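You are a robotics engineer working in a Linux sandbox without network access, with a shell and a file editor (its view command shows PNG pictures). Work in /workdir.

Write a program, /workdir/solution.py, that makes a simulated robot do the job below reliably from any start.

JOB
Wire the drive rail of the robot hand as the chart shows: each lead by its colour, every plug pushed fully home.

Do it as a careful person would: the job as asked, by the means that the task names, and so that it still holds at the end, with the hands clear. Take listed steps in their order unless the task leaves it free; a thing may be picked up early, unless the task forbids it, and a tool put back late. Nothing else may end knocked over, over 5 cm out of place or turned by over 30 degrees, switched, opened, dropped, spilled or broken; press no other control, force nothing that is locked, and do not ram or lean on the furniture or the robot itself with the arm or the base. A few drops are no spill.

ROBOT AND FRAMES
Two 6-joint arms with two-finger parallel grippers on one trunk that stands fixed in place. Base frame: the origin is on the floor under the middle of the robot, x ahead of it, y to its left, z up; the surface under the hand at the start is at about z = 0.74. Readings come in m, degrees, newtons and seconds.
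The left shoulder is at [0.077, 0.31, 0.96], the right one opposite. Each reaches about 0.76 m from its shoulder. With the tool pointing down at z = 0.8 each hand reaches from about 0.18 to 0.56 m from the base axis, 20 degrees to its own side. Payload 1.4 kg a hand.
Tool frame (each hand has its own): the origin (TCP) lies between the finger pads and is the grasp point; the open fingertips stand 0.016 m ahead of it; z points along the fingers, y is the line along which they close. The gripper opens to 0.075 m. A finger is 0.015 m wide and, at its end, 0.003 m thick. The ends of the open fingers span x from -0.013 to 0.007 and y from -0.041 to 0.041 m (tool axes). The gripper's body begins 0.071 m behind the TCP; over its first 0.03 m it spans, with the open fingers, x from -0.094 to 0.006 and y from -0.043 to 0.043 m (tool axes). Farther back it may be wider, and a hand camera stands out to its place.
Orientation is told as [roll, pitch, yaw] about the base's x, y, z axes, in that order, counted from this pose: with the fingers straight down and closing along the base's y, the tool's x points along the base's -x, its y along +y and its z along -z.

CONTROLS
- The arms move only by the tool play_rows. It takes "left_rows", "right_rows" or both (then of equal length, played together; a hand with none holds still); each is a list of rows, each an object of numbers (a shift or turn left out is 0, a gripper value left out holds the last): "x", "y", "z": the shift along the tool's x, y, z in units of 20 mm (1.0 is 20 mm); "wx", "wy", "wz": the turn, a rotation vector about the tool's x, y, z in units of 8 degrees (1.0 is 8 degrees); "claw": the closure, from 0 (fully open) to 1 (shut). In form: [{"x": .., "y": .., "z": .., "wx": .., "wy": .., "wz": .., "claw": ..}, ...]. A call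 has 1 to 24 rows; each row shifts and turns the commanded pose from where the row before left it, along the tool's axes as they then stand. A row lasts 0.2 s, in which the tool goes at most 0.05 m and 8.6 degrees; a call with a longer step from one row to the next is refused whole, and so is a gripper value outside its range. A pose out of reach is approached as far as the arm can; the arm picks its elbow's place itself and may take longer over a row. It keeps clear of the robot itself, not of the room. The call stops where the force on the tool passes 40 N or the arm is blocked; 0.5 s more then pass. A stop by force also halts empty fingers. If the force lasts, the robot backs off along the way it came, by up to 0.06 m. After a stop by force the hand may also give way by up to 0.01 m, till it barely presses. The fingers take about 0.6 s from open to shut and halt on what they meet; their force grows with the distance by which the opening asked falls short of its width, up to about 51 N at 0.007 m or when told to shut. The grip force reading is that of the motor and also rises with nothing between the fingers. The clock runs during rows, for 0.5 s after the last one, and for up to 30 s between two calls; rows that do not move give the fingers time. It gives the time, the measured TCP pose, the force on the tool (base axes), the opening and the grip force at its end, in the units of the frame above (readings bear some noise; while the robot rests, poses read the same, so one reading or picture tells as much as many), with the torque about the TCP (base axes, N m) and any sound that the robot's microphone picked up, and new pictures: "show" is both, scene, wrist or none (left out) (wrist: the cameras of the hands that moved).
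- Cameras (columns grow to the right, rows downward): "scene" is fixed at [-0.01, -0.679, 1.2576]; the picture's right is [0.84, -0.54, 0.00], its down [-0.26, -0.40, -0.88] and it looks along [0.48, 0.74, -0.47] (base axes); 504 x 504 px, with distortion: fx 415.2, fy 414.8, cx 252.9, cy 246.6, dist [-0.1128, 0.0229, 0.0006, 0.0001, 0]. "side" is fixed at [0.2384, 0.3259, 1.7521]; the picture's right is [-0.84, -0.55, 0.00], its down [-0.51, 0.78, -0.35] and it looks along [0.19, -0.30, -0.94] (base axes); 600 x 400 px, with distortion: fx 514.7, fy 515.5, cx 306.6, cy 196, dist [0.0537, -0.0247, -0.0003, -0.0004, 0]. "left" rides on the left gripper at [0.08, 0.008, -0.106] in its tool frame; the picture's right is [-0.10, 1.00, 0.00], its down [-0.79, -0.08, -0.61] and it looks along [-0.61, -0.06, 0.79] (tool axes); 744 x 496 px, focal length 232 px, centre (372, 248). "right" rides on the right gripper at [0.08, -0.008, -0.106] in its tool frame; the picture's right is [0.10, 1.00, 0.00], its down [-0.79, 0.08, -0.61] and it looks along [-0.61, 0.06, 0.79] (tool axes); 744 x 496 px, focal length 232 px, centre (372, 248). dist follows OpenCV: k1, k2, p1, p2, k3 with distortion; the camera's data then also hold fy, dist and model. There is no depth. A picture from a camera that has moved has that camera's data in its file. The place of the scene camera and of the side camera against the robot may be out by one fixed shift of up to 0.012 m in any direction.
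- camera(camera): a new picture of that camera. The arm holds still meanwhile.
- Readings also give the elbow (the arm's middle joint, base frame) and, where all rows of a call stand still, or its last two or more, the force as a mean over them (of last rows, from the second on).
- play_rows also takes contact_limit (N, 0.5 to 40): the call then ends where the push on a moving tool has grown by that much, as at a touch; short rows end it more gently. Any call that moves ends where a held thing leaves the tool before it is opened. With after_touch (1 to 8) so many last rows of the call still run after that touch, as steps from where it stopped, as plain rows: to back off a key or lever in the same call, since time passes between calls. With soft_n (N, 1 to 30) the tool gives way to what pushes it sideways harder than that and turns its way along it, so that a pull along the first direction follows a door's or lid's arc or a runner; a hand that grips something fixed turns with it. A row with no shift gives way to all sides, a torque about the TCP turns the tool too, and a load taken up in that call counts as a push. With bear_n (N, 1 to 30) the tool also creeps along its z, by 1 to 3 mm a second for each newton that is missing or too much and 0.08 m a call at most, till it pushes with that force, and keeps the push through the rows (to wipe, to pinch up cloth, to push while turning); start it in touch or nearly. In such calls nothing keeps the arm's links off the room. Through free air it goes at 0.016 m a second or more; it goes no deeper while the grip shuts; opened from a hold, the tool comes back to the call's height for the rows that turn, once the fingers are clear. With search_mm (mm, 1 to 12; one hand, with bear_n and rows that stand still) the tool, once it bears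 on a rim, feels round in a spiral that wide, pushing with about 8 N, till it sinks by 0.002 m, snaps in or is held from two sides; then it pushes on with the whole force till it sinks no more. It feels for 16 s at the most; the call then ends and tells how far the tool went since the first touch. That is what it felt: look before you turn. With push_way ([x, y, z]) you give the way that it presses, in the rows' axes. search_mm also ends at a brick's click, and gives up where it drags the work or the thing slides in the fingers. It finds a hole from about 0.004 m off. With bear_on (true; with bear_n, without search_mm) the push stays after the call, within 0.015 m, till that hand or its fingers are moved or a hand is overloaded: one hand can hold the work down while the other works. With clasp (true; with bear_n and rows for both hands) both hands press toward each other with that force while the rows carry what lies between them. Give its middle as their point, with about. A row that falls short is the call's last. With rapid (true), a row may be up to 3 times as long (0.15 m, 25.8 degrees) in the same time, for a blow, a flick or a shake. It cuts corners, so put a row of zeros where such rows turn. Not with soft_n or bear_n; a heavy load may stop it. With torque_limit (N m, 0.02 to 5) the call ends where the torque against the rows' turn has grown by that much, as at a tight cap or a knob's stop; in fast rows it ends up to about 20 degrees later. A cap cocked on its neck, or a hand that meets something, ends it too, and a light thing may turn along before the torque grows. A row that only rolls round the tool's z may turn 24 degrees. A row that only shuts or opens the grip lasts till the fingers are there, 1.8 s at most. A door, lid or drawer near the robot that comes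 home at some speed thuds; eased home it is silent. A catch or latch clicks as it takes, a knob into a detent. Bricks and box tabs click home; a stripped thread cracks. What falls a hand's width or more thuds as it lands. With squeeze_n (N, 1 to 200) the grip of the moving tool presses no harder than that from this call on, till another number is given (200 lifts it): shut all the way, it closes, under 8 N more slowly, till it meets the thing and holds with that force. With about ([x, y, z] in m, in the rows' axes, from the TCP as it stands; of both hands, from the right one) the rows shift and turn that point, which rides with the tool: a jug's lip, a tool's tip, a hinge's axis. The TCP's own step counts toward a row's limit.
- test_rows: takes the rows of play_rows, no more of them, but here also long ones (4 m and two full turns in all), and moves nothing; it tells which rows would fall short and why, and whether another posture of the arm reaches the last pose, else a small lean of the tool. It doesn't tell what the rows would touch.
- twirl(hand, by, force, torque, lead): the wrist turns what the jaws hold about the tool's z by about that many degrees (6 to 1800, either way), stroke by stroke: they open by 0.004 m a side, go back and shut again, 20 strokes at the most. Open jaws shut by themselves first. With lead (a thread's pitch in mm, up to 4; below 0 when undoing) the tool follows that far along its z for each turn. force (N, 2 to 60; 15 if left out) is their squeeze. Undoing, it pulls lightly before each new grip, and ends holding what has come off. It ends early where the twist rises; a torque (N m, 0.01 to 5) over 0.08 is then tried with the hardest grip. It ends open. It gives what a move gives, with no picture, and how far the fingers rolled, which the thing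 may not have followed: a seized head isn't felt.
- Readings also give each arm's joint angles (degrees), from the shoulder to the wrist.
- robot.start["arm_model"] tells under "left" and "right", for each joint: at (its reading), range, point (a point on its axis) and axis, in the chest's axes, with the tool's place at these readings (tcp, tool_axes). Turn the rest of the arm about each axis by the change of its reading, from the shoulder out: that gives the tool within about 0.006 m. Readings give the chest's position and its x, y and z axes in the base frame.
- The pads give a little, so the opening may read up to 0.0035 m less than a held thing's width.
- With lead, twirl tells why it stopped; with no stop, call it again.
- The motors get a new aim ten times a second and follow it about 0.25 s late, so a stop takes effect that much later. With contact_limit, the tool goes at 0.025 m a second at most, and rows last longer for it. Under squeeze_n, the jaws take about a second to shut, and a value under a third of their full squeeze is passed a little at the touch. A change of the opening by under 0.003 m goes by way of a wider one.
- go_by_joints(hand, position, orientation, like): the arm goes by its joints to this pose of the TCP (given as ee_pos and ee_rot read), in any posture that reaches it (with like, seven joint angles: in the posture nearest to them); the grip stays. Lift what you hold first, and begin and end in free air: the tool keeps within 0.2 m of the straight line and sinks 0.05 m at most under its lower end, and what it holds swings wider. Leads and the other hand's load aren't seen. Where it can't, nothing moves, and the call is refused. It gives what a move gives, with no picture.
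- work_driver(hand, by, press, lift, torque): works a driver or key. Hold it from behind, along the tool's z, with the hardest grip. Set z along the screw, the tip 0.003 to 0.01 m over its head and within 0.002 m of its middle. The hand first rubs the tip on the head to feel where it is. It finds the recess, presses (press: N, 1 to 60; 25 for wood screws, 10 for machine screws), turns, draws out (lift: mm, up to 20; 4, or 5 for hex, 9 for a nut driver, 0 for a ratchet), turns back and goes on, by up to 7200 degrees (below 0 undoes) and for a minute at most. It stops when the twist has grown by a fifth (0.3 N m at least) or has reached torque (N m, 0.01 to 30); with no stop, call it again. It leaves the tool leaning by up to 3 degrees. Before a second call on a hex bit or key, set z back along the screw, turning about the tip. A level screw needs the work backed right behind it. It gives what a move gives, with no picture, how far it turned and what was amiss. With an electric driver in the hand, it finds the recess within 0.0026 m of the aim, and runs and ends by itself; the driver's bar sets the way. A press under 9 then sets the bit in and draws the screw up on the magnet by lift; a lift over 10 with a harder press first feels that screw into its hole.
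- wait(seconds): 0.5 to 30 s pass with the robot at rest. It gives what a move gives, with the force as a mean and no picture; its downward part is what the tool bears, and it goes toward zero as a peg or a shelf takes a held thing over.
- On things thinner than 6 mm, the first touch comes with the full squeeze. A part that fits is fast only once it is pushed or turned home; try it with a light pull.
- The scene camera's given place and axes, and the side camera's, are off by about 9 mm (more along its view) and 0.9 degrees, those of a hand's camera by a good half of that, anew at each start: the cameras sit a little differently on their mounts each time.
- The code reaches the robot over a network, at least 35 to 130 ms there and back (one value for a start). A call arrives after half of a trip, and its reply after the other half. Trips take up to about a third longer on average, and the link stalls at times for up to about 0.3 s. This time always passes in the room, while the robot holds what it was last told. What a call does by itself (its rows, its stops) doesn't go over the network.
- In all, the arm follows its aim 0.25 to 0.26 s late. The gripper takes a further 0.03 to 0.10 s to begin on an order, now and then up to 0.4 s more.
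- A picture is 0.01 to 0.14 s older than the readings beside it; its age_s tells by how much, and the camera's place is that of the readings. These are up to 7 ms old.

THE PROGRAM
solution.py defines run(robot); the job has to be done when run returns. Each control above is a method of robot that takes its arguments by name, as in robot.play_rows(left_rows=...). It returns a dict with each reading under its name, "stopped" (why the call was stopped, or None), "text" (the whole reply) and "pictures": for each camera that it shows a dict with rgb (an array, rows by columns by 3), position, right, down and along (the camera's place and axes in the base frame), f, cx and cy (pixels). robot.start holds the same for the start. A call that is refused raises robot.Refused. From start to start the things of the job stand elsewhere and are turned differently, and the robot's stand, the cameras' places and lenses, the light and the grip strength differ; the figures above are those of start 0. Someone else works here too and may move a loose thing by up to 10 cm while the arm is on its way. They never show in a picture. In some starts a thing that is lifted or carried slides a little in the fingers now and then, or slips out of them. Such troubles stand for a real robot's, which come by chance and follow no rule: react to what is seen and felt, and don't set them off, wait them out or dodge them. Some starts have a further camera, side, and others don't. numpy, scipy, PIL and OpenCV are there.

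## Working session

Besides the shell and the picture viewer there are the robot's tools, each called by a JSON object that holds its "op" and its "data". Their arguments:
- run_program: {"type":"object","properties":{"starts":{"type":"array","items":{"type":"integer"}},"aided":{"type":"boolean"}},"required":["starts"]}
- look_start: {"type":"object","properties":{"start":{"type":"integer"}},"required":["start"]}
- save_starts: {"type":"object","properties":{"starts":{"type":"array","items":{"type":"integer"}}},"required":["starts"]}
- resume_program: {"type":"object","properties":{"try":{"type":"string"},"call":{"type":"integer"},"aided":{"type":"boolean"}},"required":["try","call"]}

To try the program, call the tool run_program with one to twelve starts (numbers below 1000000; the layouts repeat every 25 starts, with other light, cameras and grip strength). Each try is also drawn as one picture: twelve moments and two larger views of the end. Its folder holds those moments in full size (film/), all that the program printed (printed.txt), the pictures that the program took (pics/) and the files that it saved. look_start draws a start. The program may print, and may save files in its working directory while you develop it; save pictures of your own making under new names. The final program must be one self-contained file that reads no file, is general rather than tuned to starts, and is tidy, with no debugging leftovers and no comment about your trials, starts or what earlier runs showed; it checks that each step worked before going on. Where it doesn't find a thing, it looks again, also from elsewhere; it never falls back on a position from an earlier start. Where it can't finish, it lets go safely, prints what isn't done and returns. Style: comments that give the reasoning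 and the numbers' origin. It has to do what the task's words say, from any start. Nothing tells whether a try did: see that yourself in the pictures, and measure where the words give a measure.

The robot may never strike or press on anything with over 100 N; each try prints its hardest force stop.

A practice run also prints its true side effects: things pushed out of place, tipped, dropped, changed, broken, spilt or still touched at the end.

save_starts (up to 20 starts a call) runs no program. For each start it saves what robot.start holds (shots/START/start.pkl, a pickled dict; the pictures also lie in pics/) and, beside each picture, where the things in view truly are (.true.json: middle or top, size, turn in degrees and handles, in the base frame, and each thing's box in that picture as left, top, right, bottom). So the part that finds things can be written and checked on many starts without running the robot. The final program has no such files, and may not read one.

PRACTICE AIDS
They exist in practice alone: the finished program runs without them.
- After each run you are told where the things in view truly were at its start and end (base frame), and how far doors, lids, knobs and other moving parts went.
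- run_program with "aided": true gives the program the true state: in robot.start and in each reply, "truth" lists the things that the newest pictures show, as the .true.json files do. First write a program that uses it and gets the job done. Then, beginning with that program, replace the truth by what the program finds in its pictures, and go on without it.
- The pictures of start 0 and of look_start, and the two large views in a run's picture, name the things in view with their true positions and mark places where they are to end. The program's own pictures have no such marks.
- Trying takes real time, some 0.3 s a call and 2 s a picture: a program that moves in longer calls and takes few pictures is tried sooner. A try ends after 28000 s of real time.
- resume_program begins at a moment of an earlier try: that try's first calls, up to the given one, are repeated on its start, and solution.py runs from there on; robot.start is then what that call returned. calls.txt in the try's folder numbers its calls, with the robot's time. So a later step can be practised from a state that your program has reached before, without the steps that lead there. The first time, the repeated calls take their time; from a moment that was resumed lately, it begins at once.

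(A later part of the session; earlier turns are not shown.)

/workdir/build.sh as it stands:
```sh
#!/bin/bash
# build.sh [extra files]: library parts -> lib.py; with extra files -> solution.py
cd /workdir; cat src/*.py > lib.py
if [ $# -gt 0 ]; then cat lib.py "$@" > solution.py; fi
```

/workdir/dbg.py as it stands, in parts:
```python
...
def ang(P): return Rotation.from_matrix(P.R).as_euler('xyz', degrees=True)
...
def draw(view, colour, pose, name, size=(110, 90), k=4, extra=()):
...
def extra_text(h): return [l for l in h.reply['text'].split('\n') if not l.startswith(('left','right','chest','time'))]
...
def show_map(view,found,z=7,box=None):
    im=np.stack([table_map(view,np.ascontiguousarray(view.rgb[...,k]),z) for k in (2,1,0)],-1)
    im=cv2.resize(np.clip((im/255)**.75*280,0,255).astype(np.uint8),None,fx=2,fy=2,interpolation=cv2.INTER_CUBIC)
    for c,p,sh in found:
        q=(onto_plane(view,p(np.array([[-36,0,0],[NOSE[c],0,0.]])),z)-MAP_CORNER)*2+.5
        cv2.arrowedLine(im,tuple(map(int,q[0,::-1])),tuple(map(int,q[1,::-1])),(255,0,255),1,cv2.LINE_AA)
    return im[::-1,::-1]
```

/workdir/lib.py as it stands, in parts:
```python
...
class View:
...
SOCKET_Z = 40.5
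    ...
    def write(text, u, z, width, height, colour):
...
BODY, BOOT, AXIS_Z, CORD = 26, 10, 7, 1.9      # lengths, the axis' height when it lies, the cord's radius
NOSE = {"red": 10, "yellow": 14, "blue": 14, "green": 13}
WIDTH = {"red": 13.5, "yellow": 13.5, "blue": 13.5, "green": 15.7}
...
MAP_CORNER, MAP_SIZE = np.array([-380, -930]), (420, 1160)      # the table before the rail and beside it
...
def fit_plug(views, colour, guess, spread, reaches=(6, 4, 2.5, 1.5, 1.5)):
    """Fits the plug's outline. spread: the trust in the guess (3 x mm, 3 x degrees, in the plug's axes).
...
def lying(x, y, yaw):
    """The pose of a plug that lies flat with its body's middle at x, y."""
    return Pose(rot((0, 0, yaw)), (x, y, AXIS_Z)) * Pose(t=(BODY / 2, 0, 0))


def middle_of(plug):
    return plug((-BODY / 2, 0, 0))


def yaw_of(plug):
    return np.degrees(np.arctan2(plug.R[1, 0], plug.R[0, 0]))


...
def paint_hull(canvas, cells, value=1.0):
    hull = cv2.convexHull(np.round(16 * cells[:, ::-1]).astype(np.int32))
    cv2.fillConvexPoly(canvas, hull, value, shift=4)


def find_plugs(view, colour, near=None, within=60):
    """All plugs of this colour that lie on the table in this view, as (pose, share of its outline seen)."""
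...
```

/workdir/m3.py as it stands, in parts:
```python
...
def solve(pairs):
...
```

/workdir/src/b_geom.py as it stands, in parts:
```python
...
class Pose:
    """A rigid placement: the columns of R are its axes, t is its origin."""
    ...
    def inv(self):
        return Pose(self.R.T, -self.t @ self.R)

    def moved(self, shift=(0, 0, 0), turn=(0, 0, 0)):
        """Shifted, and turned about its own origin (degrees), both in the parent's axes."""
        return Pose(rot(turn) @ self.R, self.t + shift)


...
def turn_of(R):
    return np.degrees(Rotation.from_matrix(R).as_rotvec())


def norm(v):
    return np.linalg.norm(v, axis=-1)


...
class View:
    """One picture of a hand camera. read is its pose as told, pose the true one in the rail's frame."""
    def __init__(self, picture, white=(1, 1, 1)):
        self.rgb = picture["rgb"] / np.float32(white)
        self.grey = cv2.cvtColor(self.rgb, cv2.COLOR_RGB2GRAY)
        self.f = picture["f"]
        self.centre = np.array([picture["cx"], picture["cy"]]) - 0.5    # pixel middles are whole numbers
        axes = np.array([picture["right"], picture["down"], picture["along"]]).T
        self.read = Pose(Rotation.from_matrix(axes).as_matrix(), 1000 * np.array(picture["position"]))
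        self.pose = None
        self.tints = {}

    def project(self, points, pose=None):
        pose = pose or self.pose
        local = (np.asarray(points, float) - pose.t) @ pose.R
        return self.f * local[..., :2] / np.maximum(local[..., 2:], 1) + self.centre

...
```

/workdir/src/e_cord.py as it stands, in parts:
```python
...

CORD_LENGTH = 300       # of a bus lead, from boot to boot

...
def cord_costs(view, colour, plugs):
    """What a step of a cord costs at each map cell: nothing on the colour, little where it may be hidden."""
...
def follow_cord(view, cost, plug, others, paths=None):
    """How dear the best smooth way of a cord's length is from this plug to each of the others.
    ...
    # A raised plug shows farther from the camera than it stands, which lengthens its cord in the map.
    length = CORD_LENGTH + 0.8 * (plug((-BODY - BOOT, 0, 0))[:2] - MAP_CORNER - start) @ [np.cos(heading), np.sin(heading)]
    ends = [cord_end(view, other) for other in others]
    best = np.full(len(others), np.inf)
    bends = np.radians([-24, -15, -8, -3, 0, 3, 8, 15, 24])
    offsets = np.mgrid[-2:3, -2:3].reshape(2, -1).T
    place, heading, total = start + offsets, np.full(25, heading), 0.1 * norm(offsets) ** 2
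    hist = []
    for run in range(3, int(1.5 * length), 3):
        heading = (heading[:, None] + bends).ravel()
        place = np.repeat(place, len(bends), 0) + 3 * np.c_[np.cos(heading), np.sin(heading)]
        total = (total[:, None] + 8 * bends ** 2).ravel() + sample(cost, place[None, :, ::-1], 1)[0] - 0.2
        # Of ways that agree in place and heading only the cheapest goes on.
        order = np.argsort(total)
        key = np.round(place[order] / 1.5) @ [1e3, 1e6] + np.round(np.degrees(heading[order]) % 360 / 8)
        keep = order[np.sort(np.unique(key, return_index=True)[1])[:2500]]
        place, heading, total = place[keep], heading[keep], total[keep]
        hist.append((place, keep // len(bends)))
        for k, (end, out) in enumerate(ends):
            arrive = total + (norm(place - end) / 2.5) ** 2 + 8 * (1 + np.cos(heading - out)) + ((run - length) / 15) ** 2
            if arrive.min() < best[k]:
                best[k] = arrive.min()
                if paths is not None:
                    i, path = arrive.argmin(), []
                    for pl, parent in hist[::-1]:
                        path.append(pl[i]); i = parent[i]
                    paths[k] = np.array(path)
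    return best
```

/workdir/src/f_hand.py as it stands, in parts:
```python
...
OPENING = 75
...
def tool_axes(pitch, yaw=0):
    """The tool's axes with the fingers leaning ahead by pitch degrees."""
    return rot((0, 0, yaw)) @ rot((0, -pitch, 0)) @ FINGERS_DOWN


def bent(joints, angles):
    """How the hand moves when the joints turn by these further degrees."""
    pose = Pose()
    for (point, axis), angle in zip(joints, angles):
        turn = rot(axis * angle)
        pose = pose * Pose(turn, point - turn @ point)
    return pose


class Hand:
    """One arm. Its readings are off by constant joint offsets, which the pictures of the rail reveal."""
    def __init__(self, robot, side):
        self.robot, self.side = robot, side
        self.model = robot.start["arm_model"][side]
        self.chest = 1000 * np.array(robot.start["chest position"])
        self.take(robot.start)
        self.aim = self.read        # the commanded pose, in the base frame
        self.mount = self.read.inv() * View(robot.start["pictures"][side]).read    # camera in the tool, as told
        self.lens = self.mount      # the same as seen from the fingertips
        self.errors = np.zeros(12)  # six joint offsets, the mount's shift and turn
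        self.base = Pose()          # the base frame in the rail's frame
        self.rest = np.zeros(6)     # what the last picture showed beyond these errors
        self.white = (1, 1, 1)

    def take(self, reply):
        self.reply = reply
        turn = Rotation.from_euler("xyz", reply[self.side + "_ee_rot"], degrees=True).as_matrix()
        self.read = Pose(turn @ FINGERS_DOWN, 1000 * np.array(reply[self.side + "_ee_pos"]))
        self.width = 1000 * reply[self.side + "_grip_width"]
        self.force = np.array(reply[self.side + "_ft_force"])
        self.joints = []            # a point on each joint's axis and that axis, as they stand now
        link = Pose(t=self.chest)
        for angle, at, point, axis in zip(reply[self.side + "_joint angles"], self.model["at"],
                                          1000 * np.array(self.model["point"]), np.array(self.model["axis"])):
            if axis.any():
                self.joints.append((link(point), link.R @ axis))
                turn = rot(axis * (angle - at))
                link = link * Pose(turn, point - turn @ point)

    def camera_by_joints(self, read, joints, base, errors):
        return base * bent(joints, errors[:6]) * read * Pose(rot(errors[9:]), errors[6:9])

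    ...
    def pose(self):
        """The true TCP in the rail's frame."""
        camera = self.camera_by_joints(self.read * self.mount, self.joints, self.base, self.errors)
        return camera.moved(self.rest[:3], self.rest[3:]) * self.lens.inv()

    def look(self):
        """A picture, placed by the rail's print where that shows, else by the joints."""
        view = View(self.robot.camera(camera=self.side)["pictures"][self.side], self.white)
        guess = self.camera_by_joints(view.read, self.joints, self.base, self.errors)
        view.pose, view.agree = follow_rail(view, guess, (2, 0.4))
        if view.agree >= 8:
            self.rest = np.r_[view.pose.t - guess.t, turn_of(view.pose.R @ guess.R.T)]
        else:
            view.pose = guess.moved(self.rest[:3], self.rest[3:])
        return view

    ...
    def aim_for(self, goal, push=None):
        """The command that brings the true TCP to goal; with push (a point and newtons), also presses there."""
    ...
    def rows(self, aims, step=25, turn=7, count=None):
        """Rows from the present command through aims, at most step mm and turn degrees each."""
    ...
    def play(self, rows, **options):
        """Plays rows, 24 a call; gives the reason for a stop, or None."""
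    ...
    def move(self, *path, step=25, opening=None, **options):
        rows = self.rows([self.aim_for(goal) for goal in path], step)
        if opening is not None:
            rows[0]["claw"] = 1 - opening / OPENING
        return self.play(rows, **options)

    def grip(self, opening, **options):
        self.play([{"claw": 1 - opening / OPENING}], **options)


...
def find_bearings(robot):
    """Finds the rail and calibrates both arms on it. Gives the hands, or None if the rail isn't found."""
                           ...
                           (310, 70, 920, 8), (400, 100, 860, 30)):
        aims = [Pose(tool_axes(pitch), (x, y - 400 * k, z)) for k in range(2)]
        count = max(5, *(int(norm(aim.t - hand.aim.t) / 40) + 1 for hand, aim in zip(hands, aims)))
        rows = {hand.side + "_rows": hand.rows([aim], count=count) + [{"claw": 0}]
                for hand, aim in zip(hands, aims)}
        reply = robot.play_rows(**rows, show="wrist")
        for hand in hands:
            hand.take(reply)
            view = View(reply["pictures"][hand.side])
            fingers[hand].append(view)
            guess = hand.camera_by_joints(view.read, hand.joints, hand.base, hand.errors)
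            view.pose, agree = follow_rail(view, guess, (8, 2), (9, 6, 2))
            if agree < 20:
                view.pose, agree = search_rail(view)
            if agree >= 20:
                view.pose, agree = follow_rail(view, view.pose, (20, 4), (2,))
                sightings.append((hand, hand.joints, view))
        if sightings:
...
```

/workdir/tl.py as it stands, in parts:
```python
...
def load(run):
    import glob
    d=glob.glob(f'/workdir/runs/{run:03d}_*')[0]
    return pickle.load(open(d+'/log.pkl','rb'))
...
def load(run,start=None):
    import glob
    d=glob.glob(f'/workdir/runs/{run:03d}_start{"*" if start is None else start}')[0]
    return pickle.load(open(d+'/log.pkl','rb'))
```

View /workdir/v/a.png

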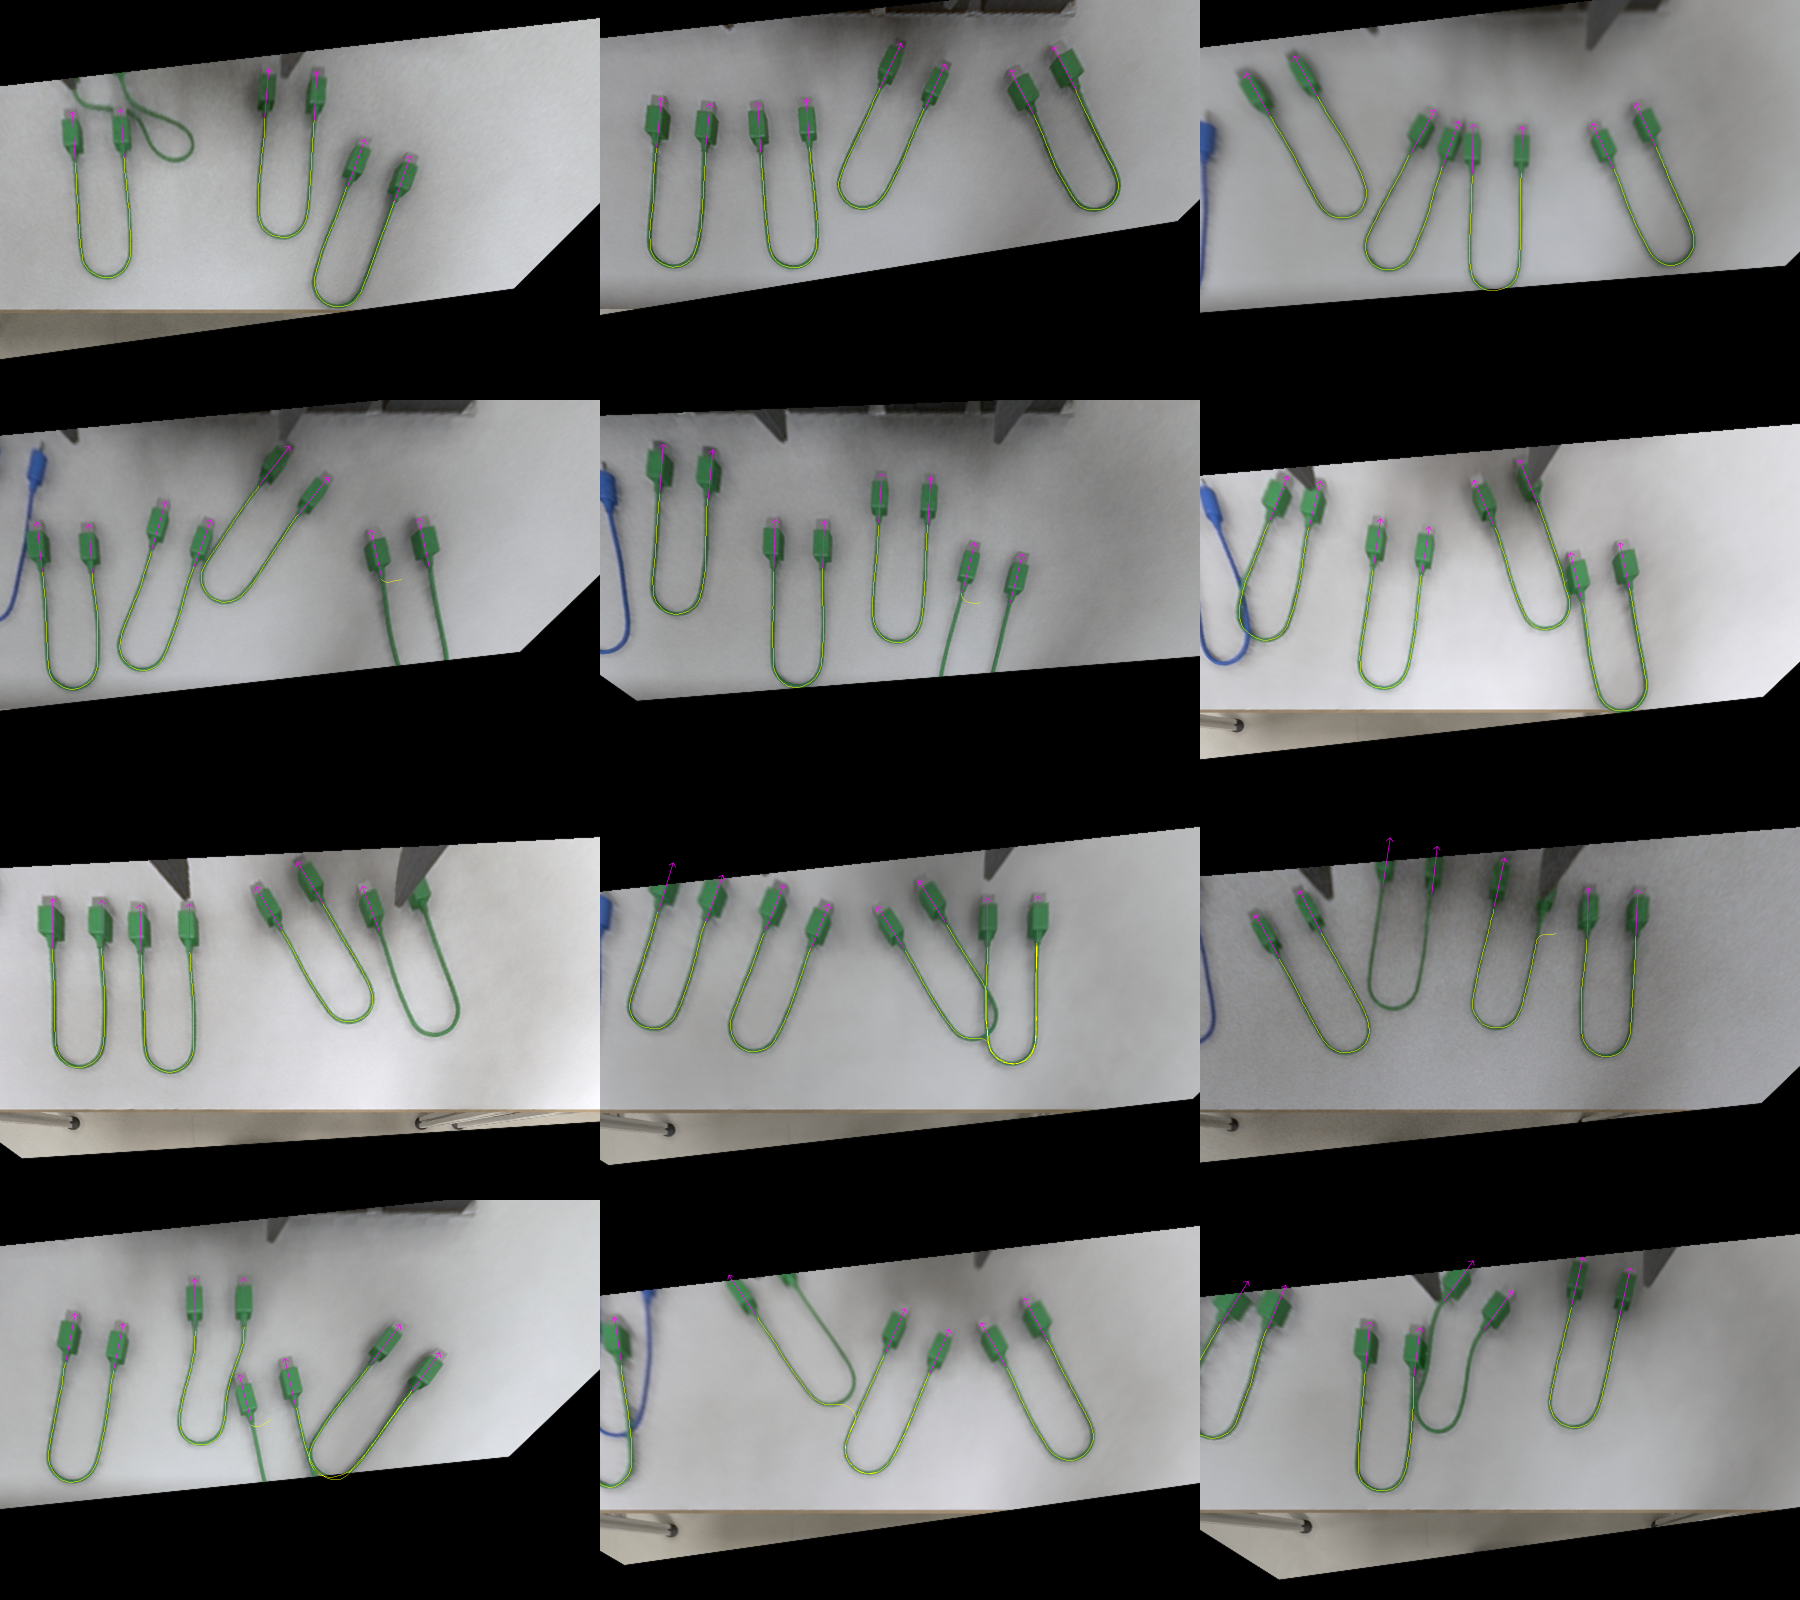

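```bash
cd /workdir && df -h . | tail -1 && du -sh runs && python3 - <<'EOF'
s=open('src/e_cord.py').read()
s=s.replace('CORD_LENGTH = 300','CORD_LENGTH = 265').replace('int(1.5 * length)','int(1.15 * length)').replace('[:2500]','[:1500]').replace('((run - length) / 15)','((run - length) / 8)')
open('src/e_cord.py','w').write(s)
s=open('src/f_hand.py').read()
s=s.replace('''def bent(joints''','''def gripper_parts(opening):
    """Convex pieces of the hand, each as its corners in the tool's frame. The fingers are wedges."""
    cuts = [(16, -5, 2.7), (4, -16.7, 5.2), (-10, -30, 10), (-30, -48, 18), (-62, -76, 27)]    # z, front, thickness
    parts = [[(x, side * (opening / 2 + y), z) for z, front, thick in pair for x in (6, front) for y in (0, thick)]
             for side in (1, -1) for pair in zip(cuts, cuts[1:])]
    parts.append([(x, y, z) for x in (6, -94) for y in (-48, 48) for z in (-62, -130)])
    return np.array(parts, float)


def bent(joints''')
a=s.index("        self.joints = []  "); b=s.index("    def camera_by_joints")
s=s[:a]+'''        self.angles = np.array(reply[self.side + "_joint angles"])[self.used]
        self.joints = self.kinematics(self.angles)[1]

    def kinematics(self, angles):
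        """The tool's pose at these joint angles, and for each joint a point on its axis and that axis."""
        link, joints = Pose(t=self.chest), []
        for (point, axis), angle in zip(self.chain, angles - self.model["at"][self.used]):
            joints.append((link(point), link.R @ axis))
            link = link * bent([(point, axis)], [angle])
        return link * Pose(self.model["tool_axes"].T, 1000 * self.model["tcp"]), joints

    def reaches(self, goal):
        """Whether the arm gets to goal with its elbow bent and all joints 5 degrees from their stops."""
        aim, angles = self.aim_for(goal), self.angles
        for _ in range(40):
            tool, joints = self.kinematics(angles)
            miss = np.r_[aim.t - tool.t, 4 * turn_of(aim.R @ tool.R.T)]
            if norm(miss) < 1:
                low, high = self.model["range"][self.used].T
                return angles[2] > 25 and ((angles > low + 5) & (angles < high - 5)).all()
            slope = np.array([np.r_[np.radians(np.cross(axis, tool.t - point)), 4 * axis] for point, axis in joints])
            angles = angles + np.clip(np.linalg.solve(slope @ slope.T + 0.05 * np.eye(6), slope @ miss), -12, 12)
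        return False

'''+s[b:]
s=s.replace('''        self.model = robot.start["arm_model"][side]
''','''        self.model = {key: np.array(value) for key, value in robot.start["arm_model"][side].items()}
        self.used = self.model["axis"].any(1)       # the list has a seventh joint that never turns
        self.chain = list(zip(1000 * self.model["point"][self.used], self.model["axis"][self.used]))
''')
s=s.replace('''        guess = self.camera_by_joints(view.read, self.joints, self.base, self.errors)
        view.pose, view.agree''','''        view.fingers = np.zeros_like(view.grey)
        for part in gripper_parts(self.width):
            paint_hull(view.fingers, view.project(part, self.lens)[:, ::-1])
        self.read = view.read * self.mount.inv()
        guess = self.camera_by_joints(view.read, self.joints, self.base, self.errors)
        view.pose, view.agree''')
s=s.replace('''            view = View(reply["pictures"][hand.side])
''','''            view = View(reply["pictures"][hand.side])
''')
open('src/f_hand.py','w').write(s)
EOF
cat > src/g_job.py <<'EOF'

# ---------------------------------------------------------------- the job

LEADS = [("red", 0, 216), ("yellow", 78, 254), ("blue", 151, 292),
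         ("green", 330, 387), ("green", 427, 481), ("green", 521, 575), ("green", 615, 669)]
PITCH = 35
HEEL = np.array([6, 0, 16])
TRAVEL_Z = 110


def socket_pose(u):
    return Pose(t=(0, -u, SOCKET_Z))


def grasp_pose(plug, lift=0):
    axes = tool_axes(PITCH, yaw_of(plug))
    heel = plug((-20, 0, 0))
    heel[2] = max(heel[2] - AXIS_Z, 0) + 1.5 + lift
    return Pose(axes, heel - axes @ HEEL)


class Wiring:
    def __init__(self, robot, hands):
        self.robot, self.hands = robot, hands
        self.busy = None
        self.seated = {}

    def use(self, hand):
        if hand is not self.busy:
            for other in self.hands:
                if other is not hand:
                    self.park(other)
        self.busy = hand
        return hand

    def park(self, hand):
        self.travel(hand, hand.base * Pose(tool_axes(20), (320, 430 if hand.side == "left" else -430, 900)))

    def travel(self, hand, goal, opening=None):
        path = [pose.moved((0, 0, TRAVEL_Z - pose.t[2])) for pose in (hand.pose, goal) if pose.t[2] < TRAVEL_Z - 15]
        return hand.move(*path, goal, step=35, opening=opening)

    def hand_for(self, *goals):
        side = np.mean([self.hands[0].base.inv()(goal.t)[1] for goal in goals])
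        order = self.hands if side > 0 else self.hands[::-1]
        if self.busy and abs(side) < 50:
            order = [self.busy] + order
        return next((hand for hand in order if all(hand.reaches(goal) for goal in goals)), None)

    def overview(self, u, back=170):
        goal = Pose(tool_axes(12), (-back, -u, 115))
        hand = self.use(self.hand_for(goal))
        self.travel(hand, goal, OPENING)
        return hand.look()

    def pick(self, hand, colour, plug):
        self.travel(hand, grasp_pose(plug, 35), 28)
        view = hand.look()
        found = find_plugs(view, colour, middle_of(plug), 20)
        note(hand, view, "hover", colour, found[0][0] if found else plug, found=len(found))
        if not found:
            return None
        plug = min((p for p, _ in found), key=lambda p: norm(middle_of(p) - middle_of(plug)))
        hand.move(grasp_pose(plug, 12), grasp_pose(plug, 3), grasp_pose(plug), step=12)
        hand.grip(0)
        view = hand.look()
        tool = hand.pose
        guess = lying(*middle_of(plug)[:2], yaw_of(plug))
        plug, share = fit_plug([view], colour, guess, (1.5, 3, 0.7, 1, 0.3, 4))
        free, _ = fit_plug([view], colour, plug, (1.5, 3, 0.7, 1, 5, 4))
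        note(hand, view, "shut", colour, plug, share=share, heel=tool(HEEL)[2], free=ang(free)[1], held=tool.inv() * plug)
        if abs(hand.width - WIDTH[colour] + 1) > 2 or share < 0.5:
            hand.grip(28)
            return None
        return tool.inv() * plug

    def insert(self, hand, colour, held, u):
        nose = NOSE[colour]

        def tool_at(x, y=0, z=0):
            return socket_pose(u).moved((x - nose, y, z)) * held.inv()

        def tip():
            return (hand.pose * held)((nose, 0, 0)) - socket_pose(u).t

        def pressing(x, y, z, force):
            return hand.aim_for(tool_at(x, y, z), (socket_pose(u)((x, y, z)), (force, 0, 0)))

        def look(name):
            view = hand.look()
            seen, share = fit_plug([view], colour, hand.pose * held, (0.7, 1, 1.5, 1, 4, 1), (3, 2, 1.5, 1.5))
            note(hand, view, name, colour, hand.pose * held, tip=tip(), fit=seen((nose, 0, 0)) - socket_pose(u).t,
                 fa=ang(seen), share=share, held=held)
            return share

        up = hand.pose.moved((0, 0, 50))
        hand.move(up.moved((min(0, -45 - tip()[0]), 0, 0)), tool_at(-45, 0, 18), tool_at(-15), step=18)
        if look("standoff") < 0.3:
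            return False
        for y, z in ((0, 0), (0, -1.2), (0, 1.2), (1.2, 0), (-1.2, 0), (0, -2.4), (0, 2.4)):
            hand.move(tool_at(-2.5, y, z), step=5)
            look("near")
            hand.play(hand.rows([pressing(1.5, y, z, 0)], 2) + hand.rows([pressing(2.5, y, z, 5)], 5) + [{}])
            look("probe")
            if tip()[0] > 3:
                break
        else:
            return False
        _, y, z = tip()
        snapped = False
        for force in (8, 11, 14, 17, 20, 23, 26, 29):
            hand.play(hand.rows([pressing(min(tip()[0] + 2, nose + 0.5), y / 2, z / 2, force)], 6) + [{}])
            snapped |= "snap" in hand.reply["text"]
            before = tip()
            look(f"F{force}")
            if snapped and force >= 20 and tip()[0] > nose - 0.5:
                break
        hand.play(hand.rows([pressing(*tip(), 0)], 12) + [{}])
        look("relax")
        return True

    def release(self, hand, colour):
        hand.grip(WIDTH[colour] + 8)
        hand.move(hand.pose.moved((-6, 0, 25)), hand.pose.moved((-20, 0, 55)), step=15)

    def plug_in(self, colour, plug, u):
        hand = self.hand_for(grasp_pose(plug), grasp_pose(socket_pose(u)))
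        if hand is None:
            print("  out of reach", plug.t, ang(plug))
            return False
        held = self.pick(self.use(hand), colour, plug)
        if held is None:
            return False
        done = self.insert(hand, colour, held, u)
        if not done:
            hand.move(hand.pose.moved((-50, 0, 0)), hand.pose.moved((-70, 0, -30)))
        self.release(hand, colour)
        return done

    def wire(self, colour, first, second):
        for attempt in range(3):
            view = self.overview(first + 40, 200)
            plugs = [p for p, _ in find_plugs(view, colour)]
            note_map(view, f"{colour} first", colour, plugs)
            if plugs and self.plug_in(colour, max(plugs, key=lambda p: middle_of(p)[1]), first):
                break
        else:
            return
        for attempt in range(3):
            view = self.overview(first + 10 * attempt)
            seen, share = fit_plug([view], colour, socket_pose(first), (3, 0.5, 0.5, 1, 1, 1))
            note(self.busy, view, "seated", colour, seen, off=seen.t - socket_pose(first).t, share=share)
            plugs = [p for p, _ in find_plugs(view, colour)]
            paths = {}
            if colour == "green" and plugs:
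                costs = follow_cord(view, cord_costs(view, colour, plugs), socket_pose(first), plugs, paths)
                print("  costs", costs, [3 * len(paths[k]) for k in paths])
                paths = [paths[costs.argmin()]]
                plugs = [plugs[k] for k in np.argsort(costs)]
            note_map(view, f"{colour} second", colour, plugs, paths)
            if plugs and self.plug_in(colour, plugs[0], second):
                break


def run(robot):
    hands = find_bearings(robot)
    job = Wiring(robot, hands)
    try:
        for lead in LEADS:
            print("==", lead)
            job.wire(*lead)
        for u in (110, 350, 590):
            note_map(job.overview(u), "end", "green", [])
    finally:
        dump()
EOF
cat >> dbg.py <<'EOF'
import time
REC=[]; MAPS=[]; T0=time.time()
def plain(v): return ('P',v.R,v.t) if isinstance(v,Pose) else v
def fmt(v): return f'{v:.2f}' if isinstance(v,(float,np.floating)) else f'{v.t}' if isinstance(v,Pose) else str(v)
def rec(view,name,colour,**kw): REC.append(dict(name=name,colour=colour,read=view.read.t,pose=plain(view.pose),white=view.white,fingers=np.packbits(view.fingers>0),**{k:plain(v) for k,v in kw.items()}))
def note(h,view,name,colour,plug,**kw):
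    rec(view,name,colour,side=h.side,plug=plug,tool=h.pose,lens=h.lens,width=h.width,**kw)
    print(f"{h.reply['time_s']:.0f} {h.side[0]} {name}: {plug.t} {ang(plug)}",*[f'{k} {fmt(v)}' for k,v in kw.items() if not(k=='held' and name!='shut')],f"F {h.force} w {h.width:.1f} n {view.agree}",h.reply['stopped'] or '',extra_text(h) or '')
    if name[0]!='F': draw(view,colour,plug,name)
def note_map(view,name,colour,plugs,paths=()):
    rec(view,name,colour,plugs=[plain(p) for p in plugs])
    im=show_map(view,[(colour,p,0) for p in plugs],CORD)[::-1,::-1].copy()
    for p in paths: cv2.polylines(im,[np.round(p[:,::-1]*2).astype(np.int32)],False,(0,255,255),1)
    c=int(np.clip(2*(view.pose.t[1]-MAP_CORNER[1]),500,1820)); im=im[120:,c-500:c+500][::-1,::-1].copy(); cv2.putText(im,name,(8,28),0,1,(255,255,255),2)
    MAPS.append(0); cv2.imwrite(f'm{len(MAPS):03d}.jpg',im)
    print(' ',name,[f'{middle_of(p)} {ang(p)}' for p in plugs],f'real {time.time()-T0:.0f}')
def dump(): pickle.dump(REC,open('rec.pkl','wb')); print(f'real {time.time()-T0:.0f}')
EOF
sed -i 's/        self.rgb = picture\["rgb"\] \/ np.float32(white)/        self.white = white\n&/' src/b_geom.py
cat > maps.py <<'EOF'
import sys,glob,cv2,numpy as np
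# maps.py run start first last [cols] [scale]
a=sys.argv; d=sorted(glob.glob(f'runs/{int(a[1]):03d}_start{a[2]}'))[0]
ims=[cv2.imread(f) for f in sorted(glob.glob(d+'/m[0-9]*.jpg'))[int(a[3])-1:int(a[4])]]
c=int(a[5]) if len(a)>5 else 4; s=float(a[6]) if len(a)>6 else .45
ims=[cv2.resize(i,None,fx=s,fy=s,interpolation=cv2.INTER_AREA) for i in ims]
while len(ims)%c: ims.append(ims[0]*0)
cv2.imwrite('v/a.png',np.vstack([np.hstack(ims[i:i+c]) for i in range(0,len(ims),c)]))
EOF
./build.sh dbg.py; python3 -c "
import pickle,solution as S,numpy as np
class R: start=pickle.load(open('shots/4/start.pkl','rb'))
h=S.Hand(R,'right'); print(h.kinematics(h.angles)[0].t,h.read.t,h.reaches(S.Pose(S.tool_axes(35),(500,-300,780))),h.reaches(S.Pose(S.tool_axes(35),(500,300,780))))
"
```

```text
/dev/vda        252G  2.0G   80G   3% /
433M	runs
[ 255.4  -97.5 1014.5] [ 255.6  -97.6 1014.3] True False
```

```bash
cd /workdir && ls && wc -l src/*.py dbg.py && cat build.sh
```

```text
a5.py
a6.py
a7.py
all5.pkl
ba0.pkl
ba1.pkl
build.sh
dbg.py
exp1.py
exp2.py
exp3.py
exp4.py
exp5.py
exp6.py
exp7.py
explib.py
lib.py
m1.py
m10.py
m11.py
m12.py
m13.py
m14.py
m15.py
m16.py
m17.py
m18.py
m19.py
m2.py
m20.py
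m3.py
m4.py
m5.py
m6.py
m7.py
m8.py
m9.py
maps.py
masks0.pkl
ortho.npy
pics
plugs0.pkl
poses5.pkl
runs
sheet.py
shots
solution.py
src
start0
state9.pkl
tl.py
truth_stats.py
up.py
v
    9 src/a_head.py
   73 src/b_geom.py
  181 src/c_rail.py
  168 src/d_plug.py
   58 src/e_cord.py
  232 src/f_hand.py
  175 src/g_job.py
   58 dbg.py
  954 total
#!/bin/bash
# build.sh [extra files]: library parts -> lib.py; with extra files -> solution.py
cd /workdir; cat src/*.py > lib.py
if [ $# -gt 0 ]; then cat lib.py "$@" > solution.py; fi
```

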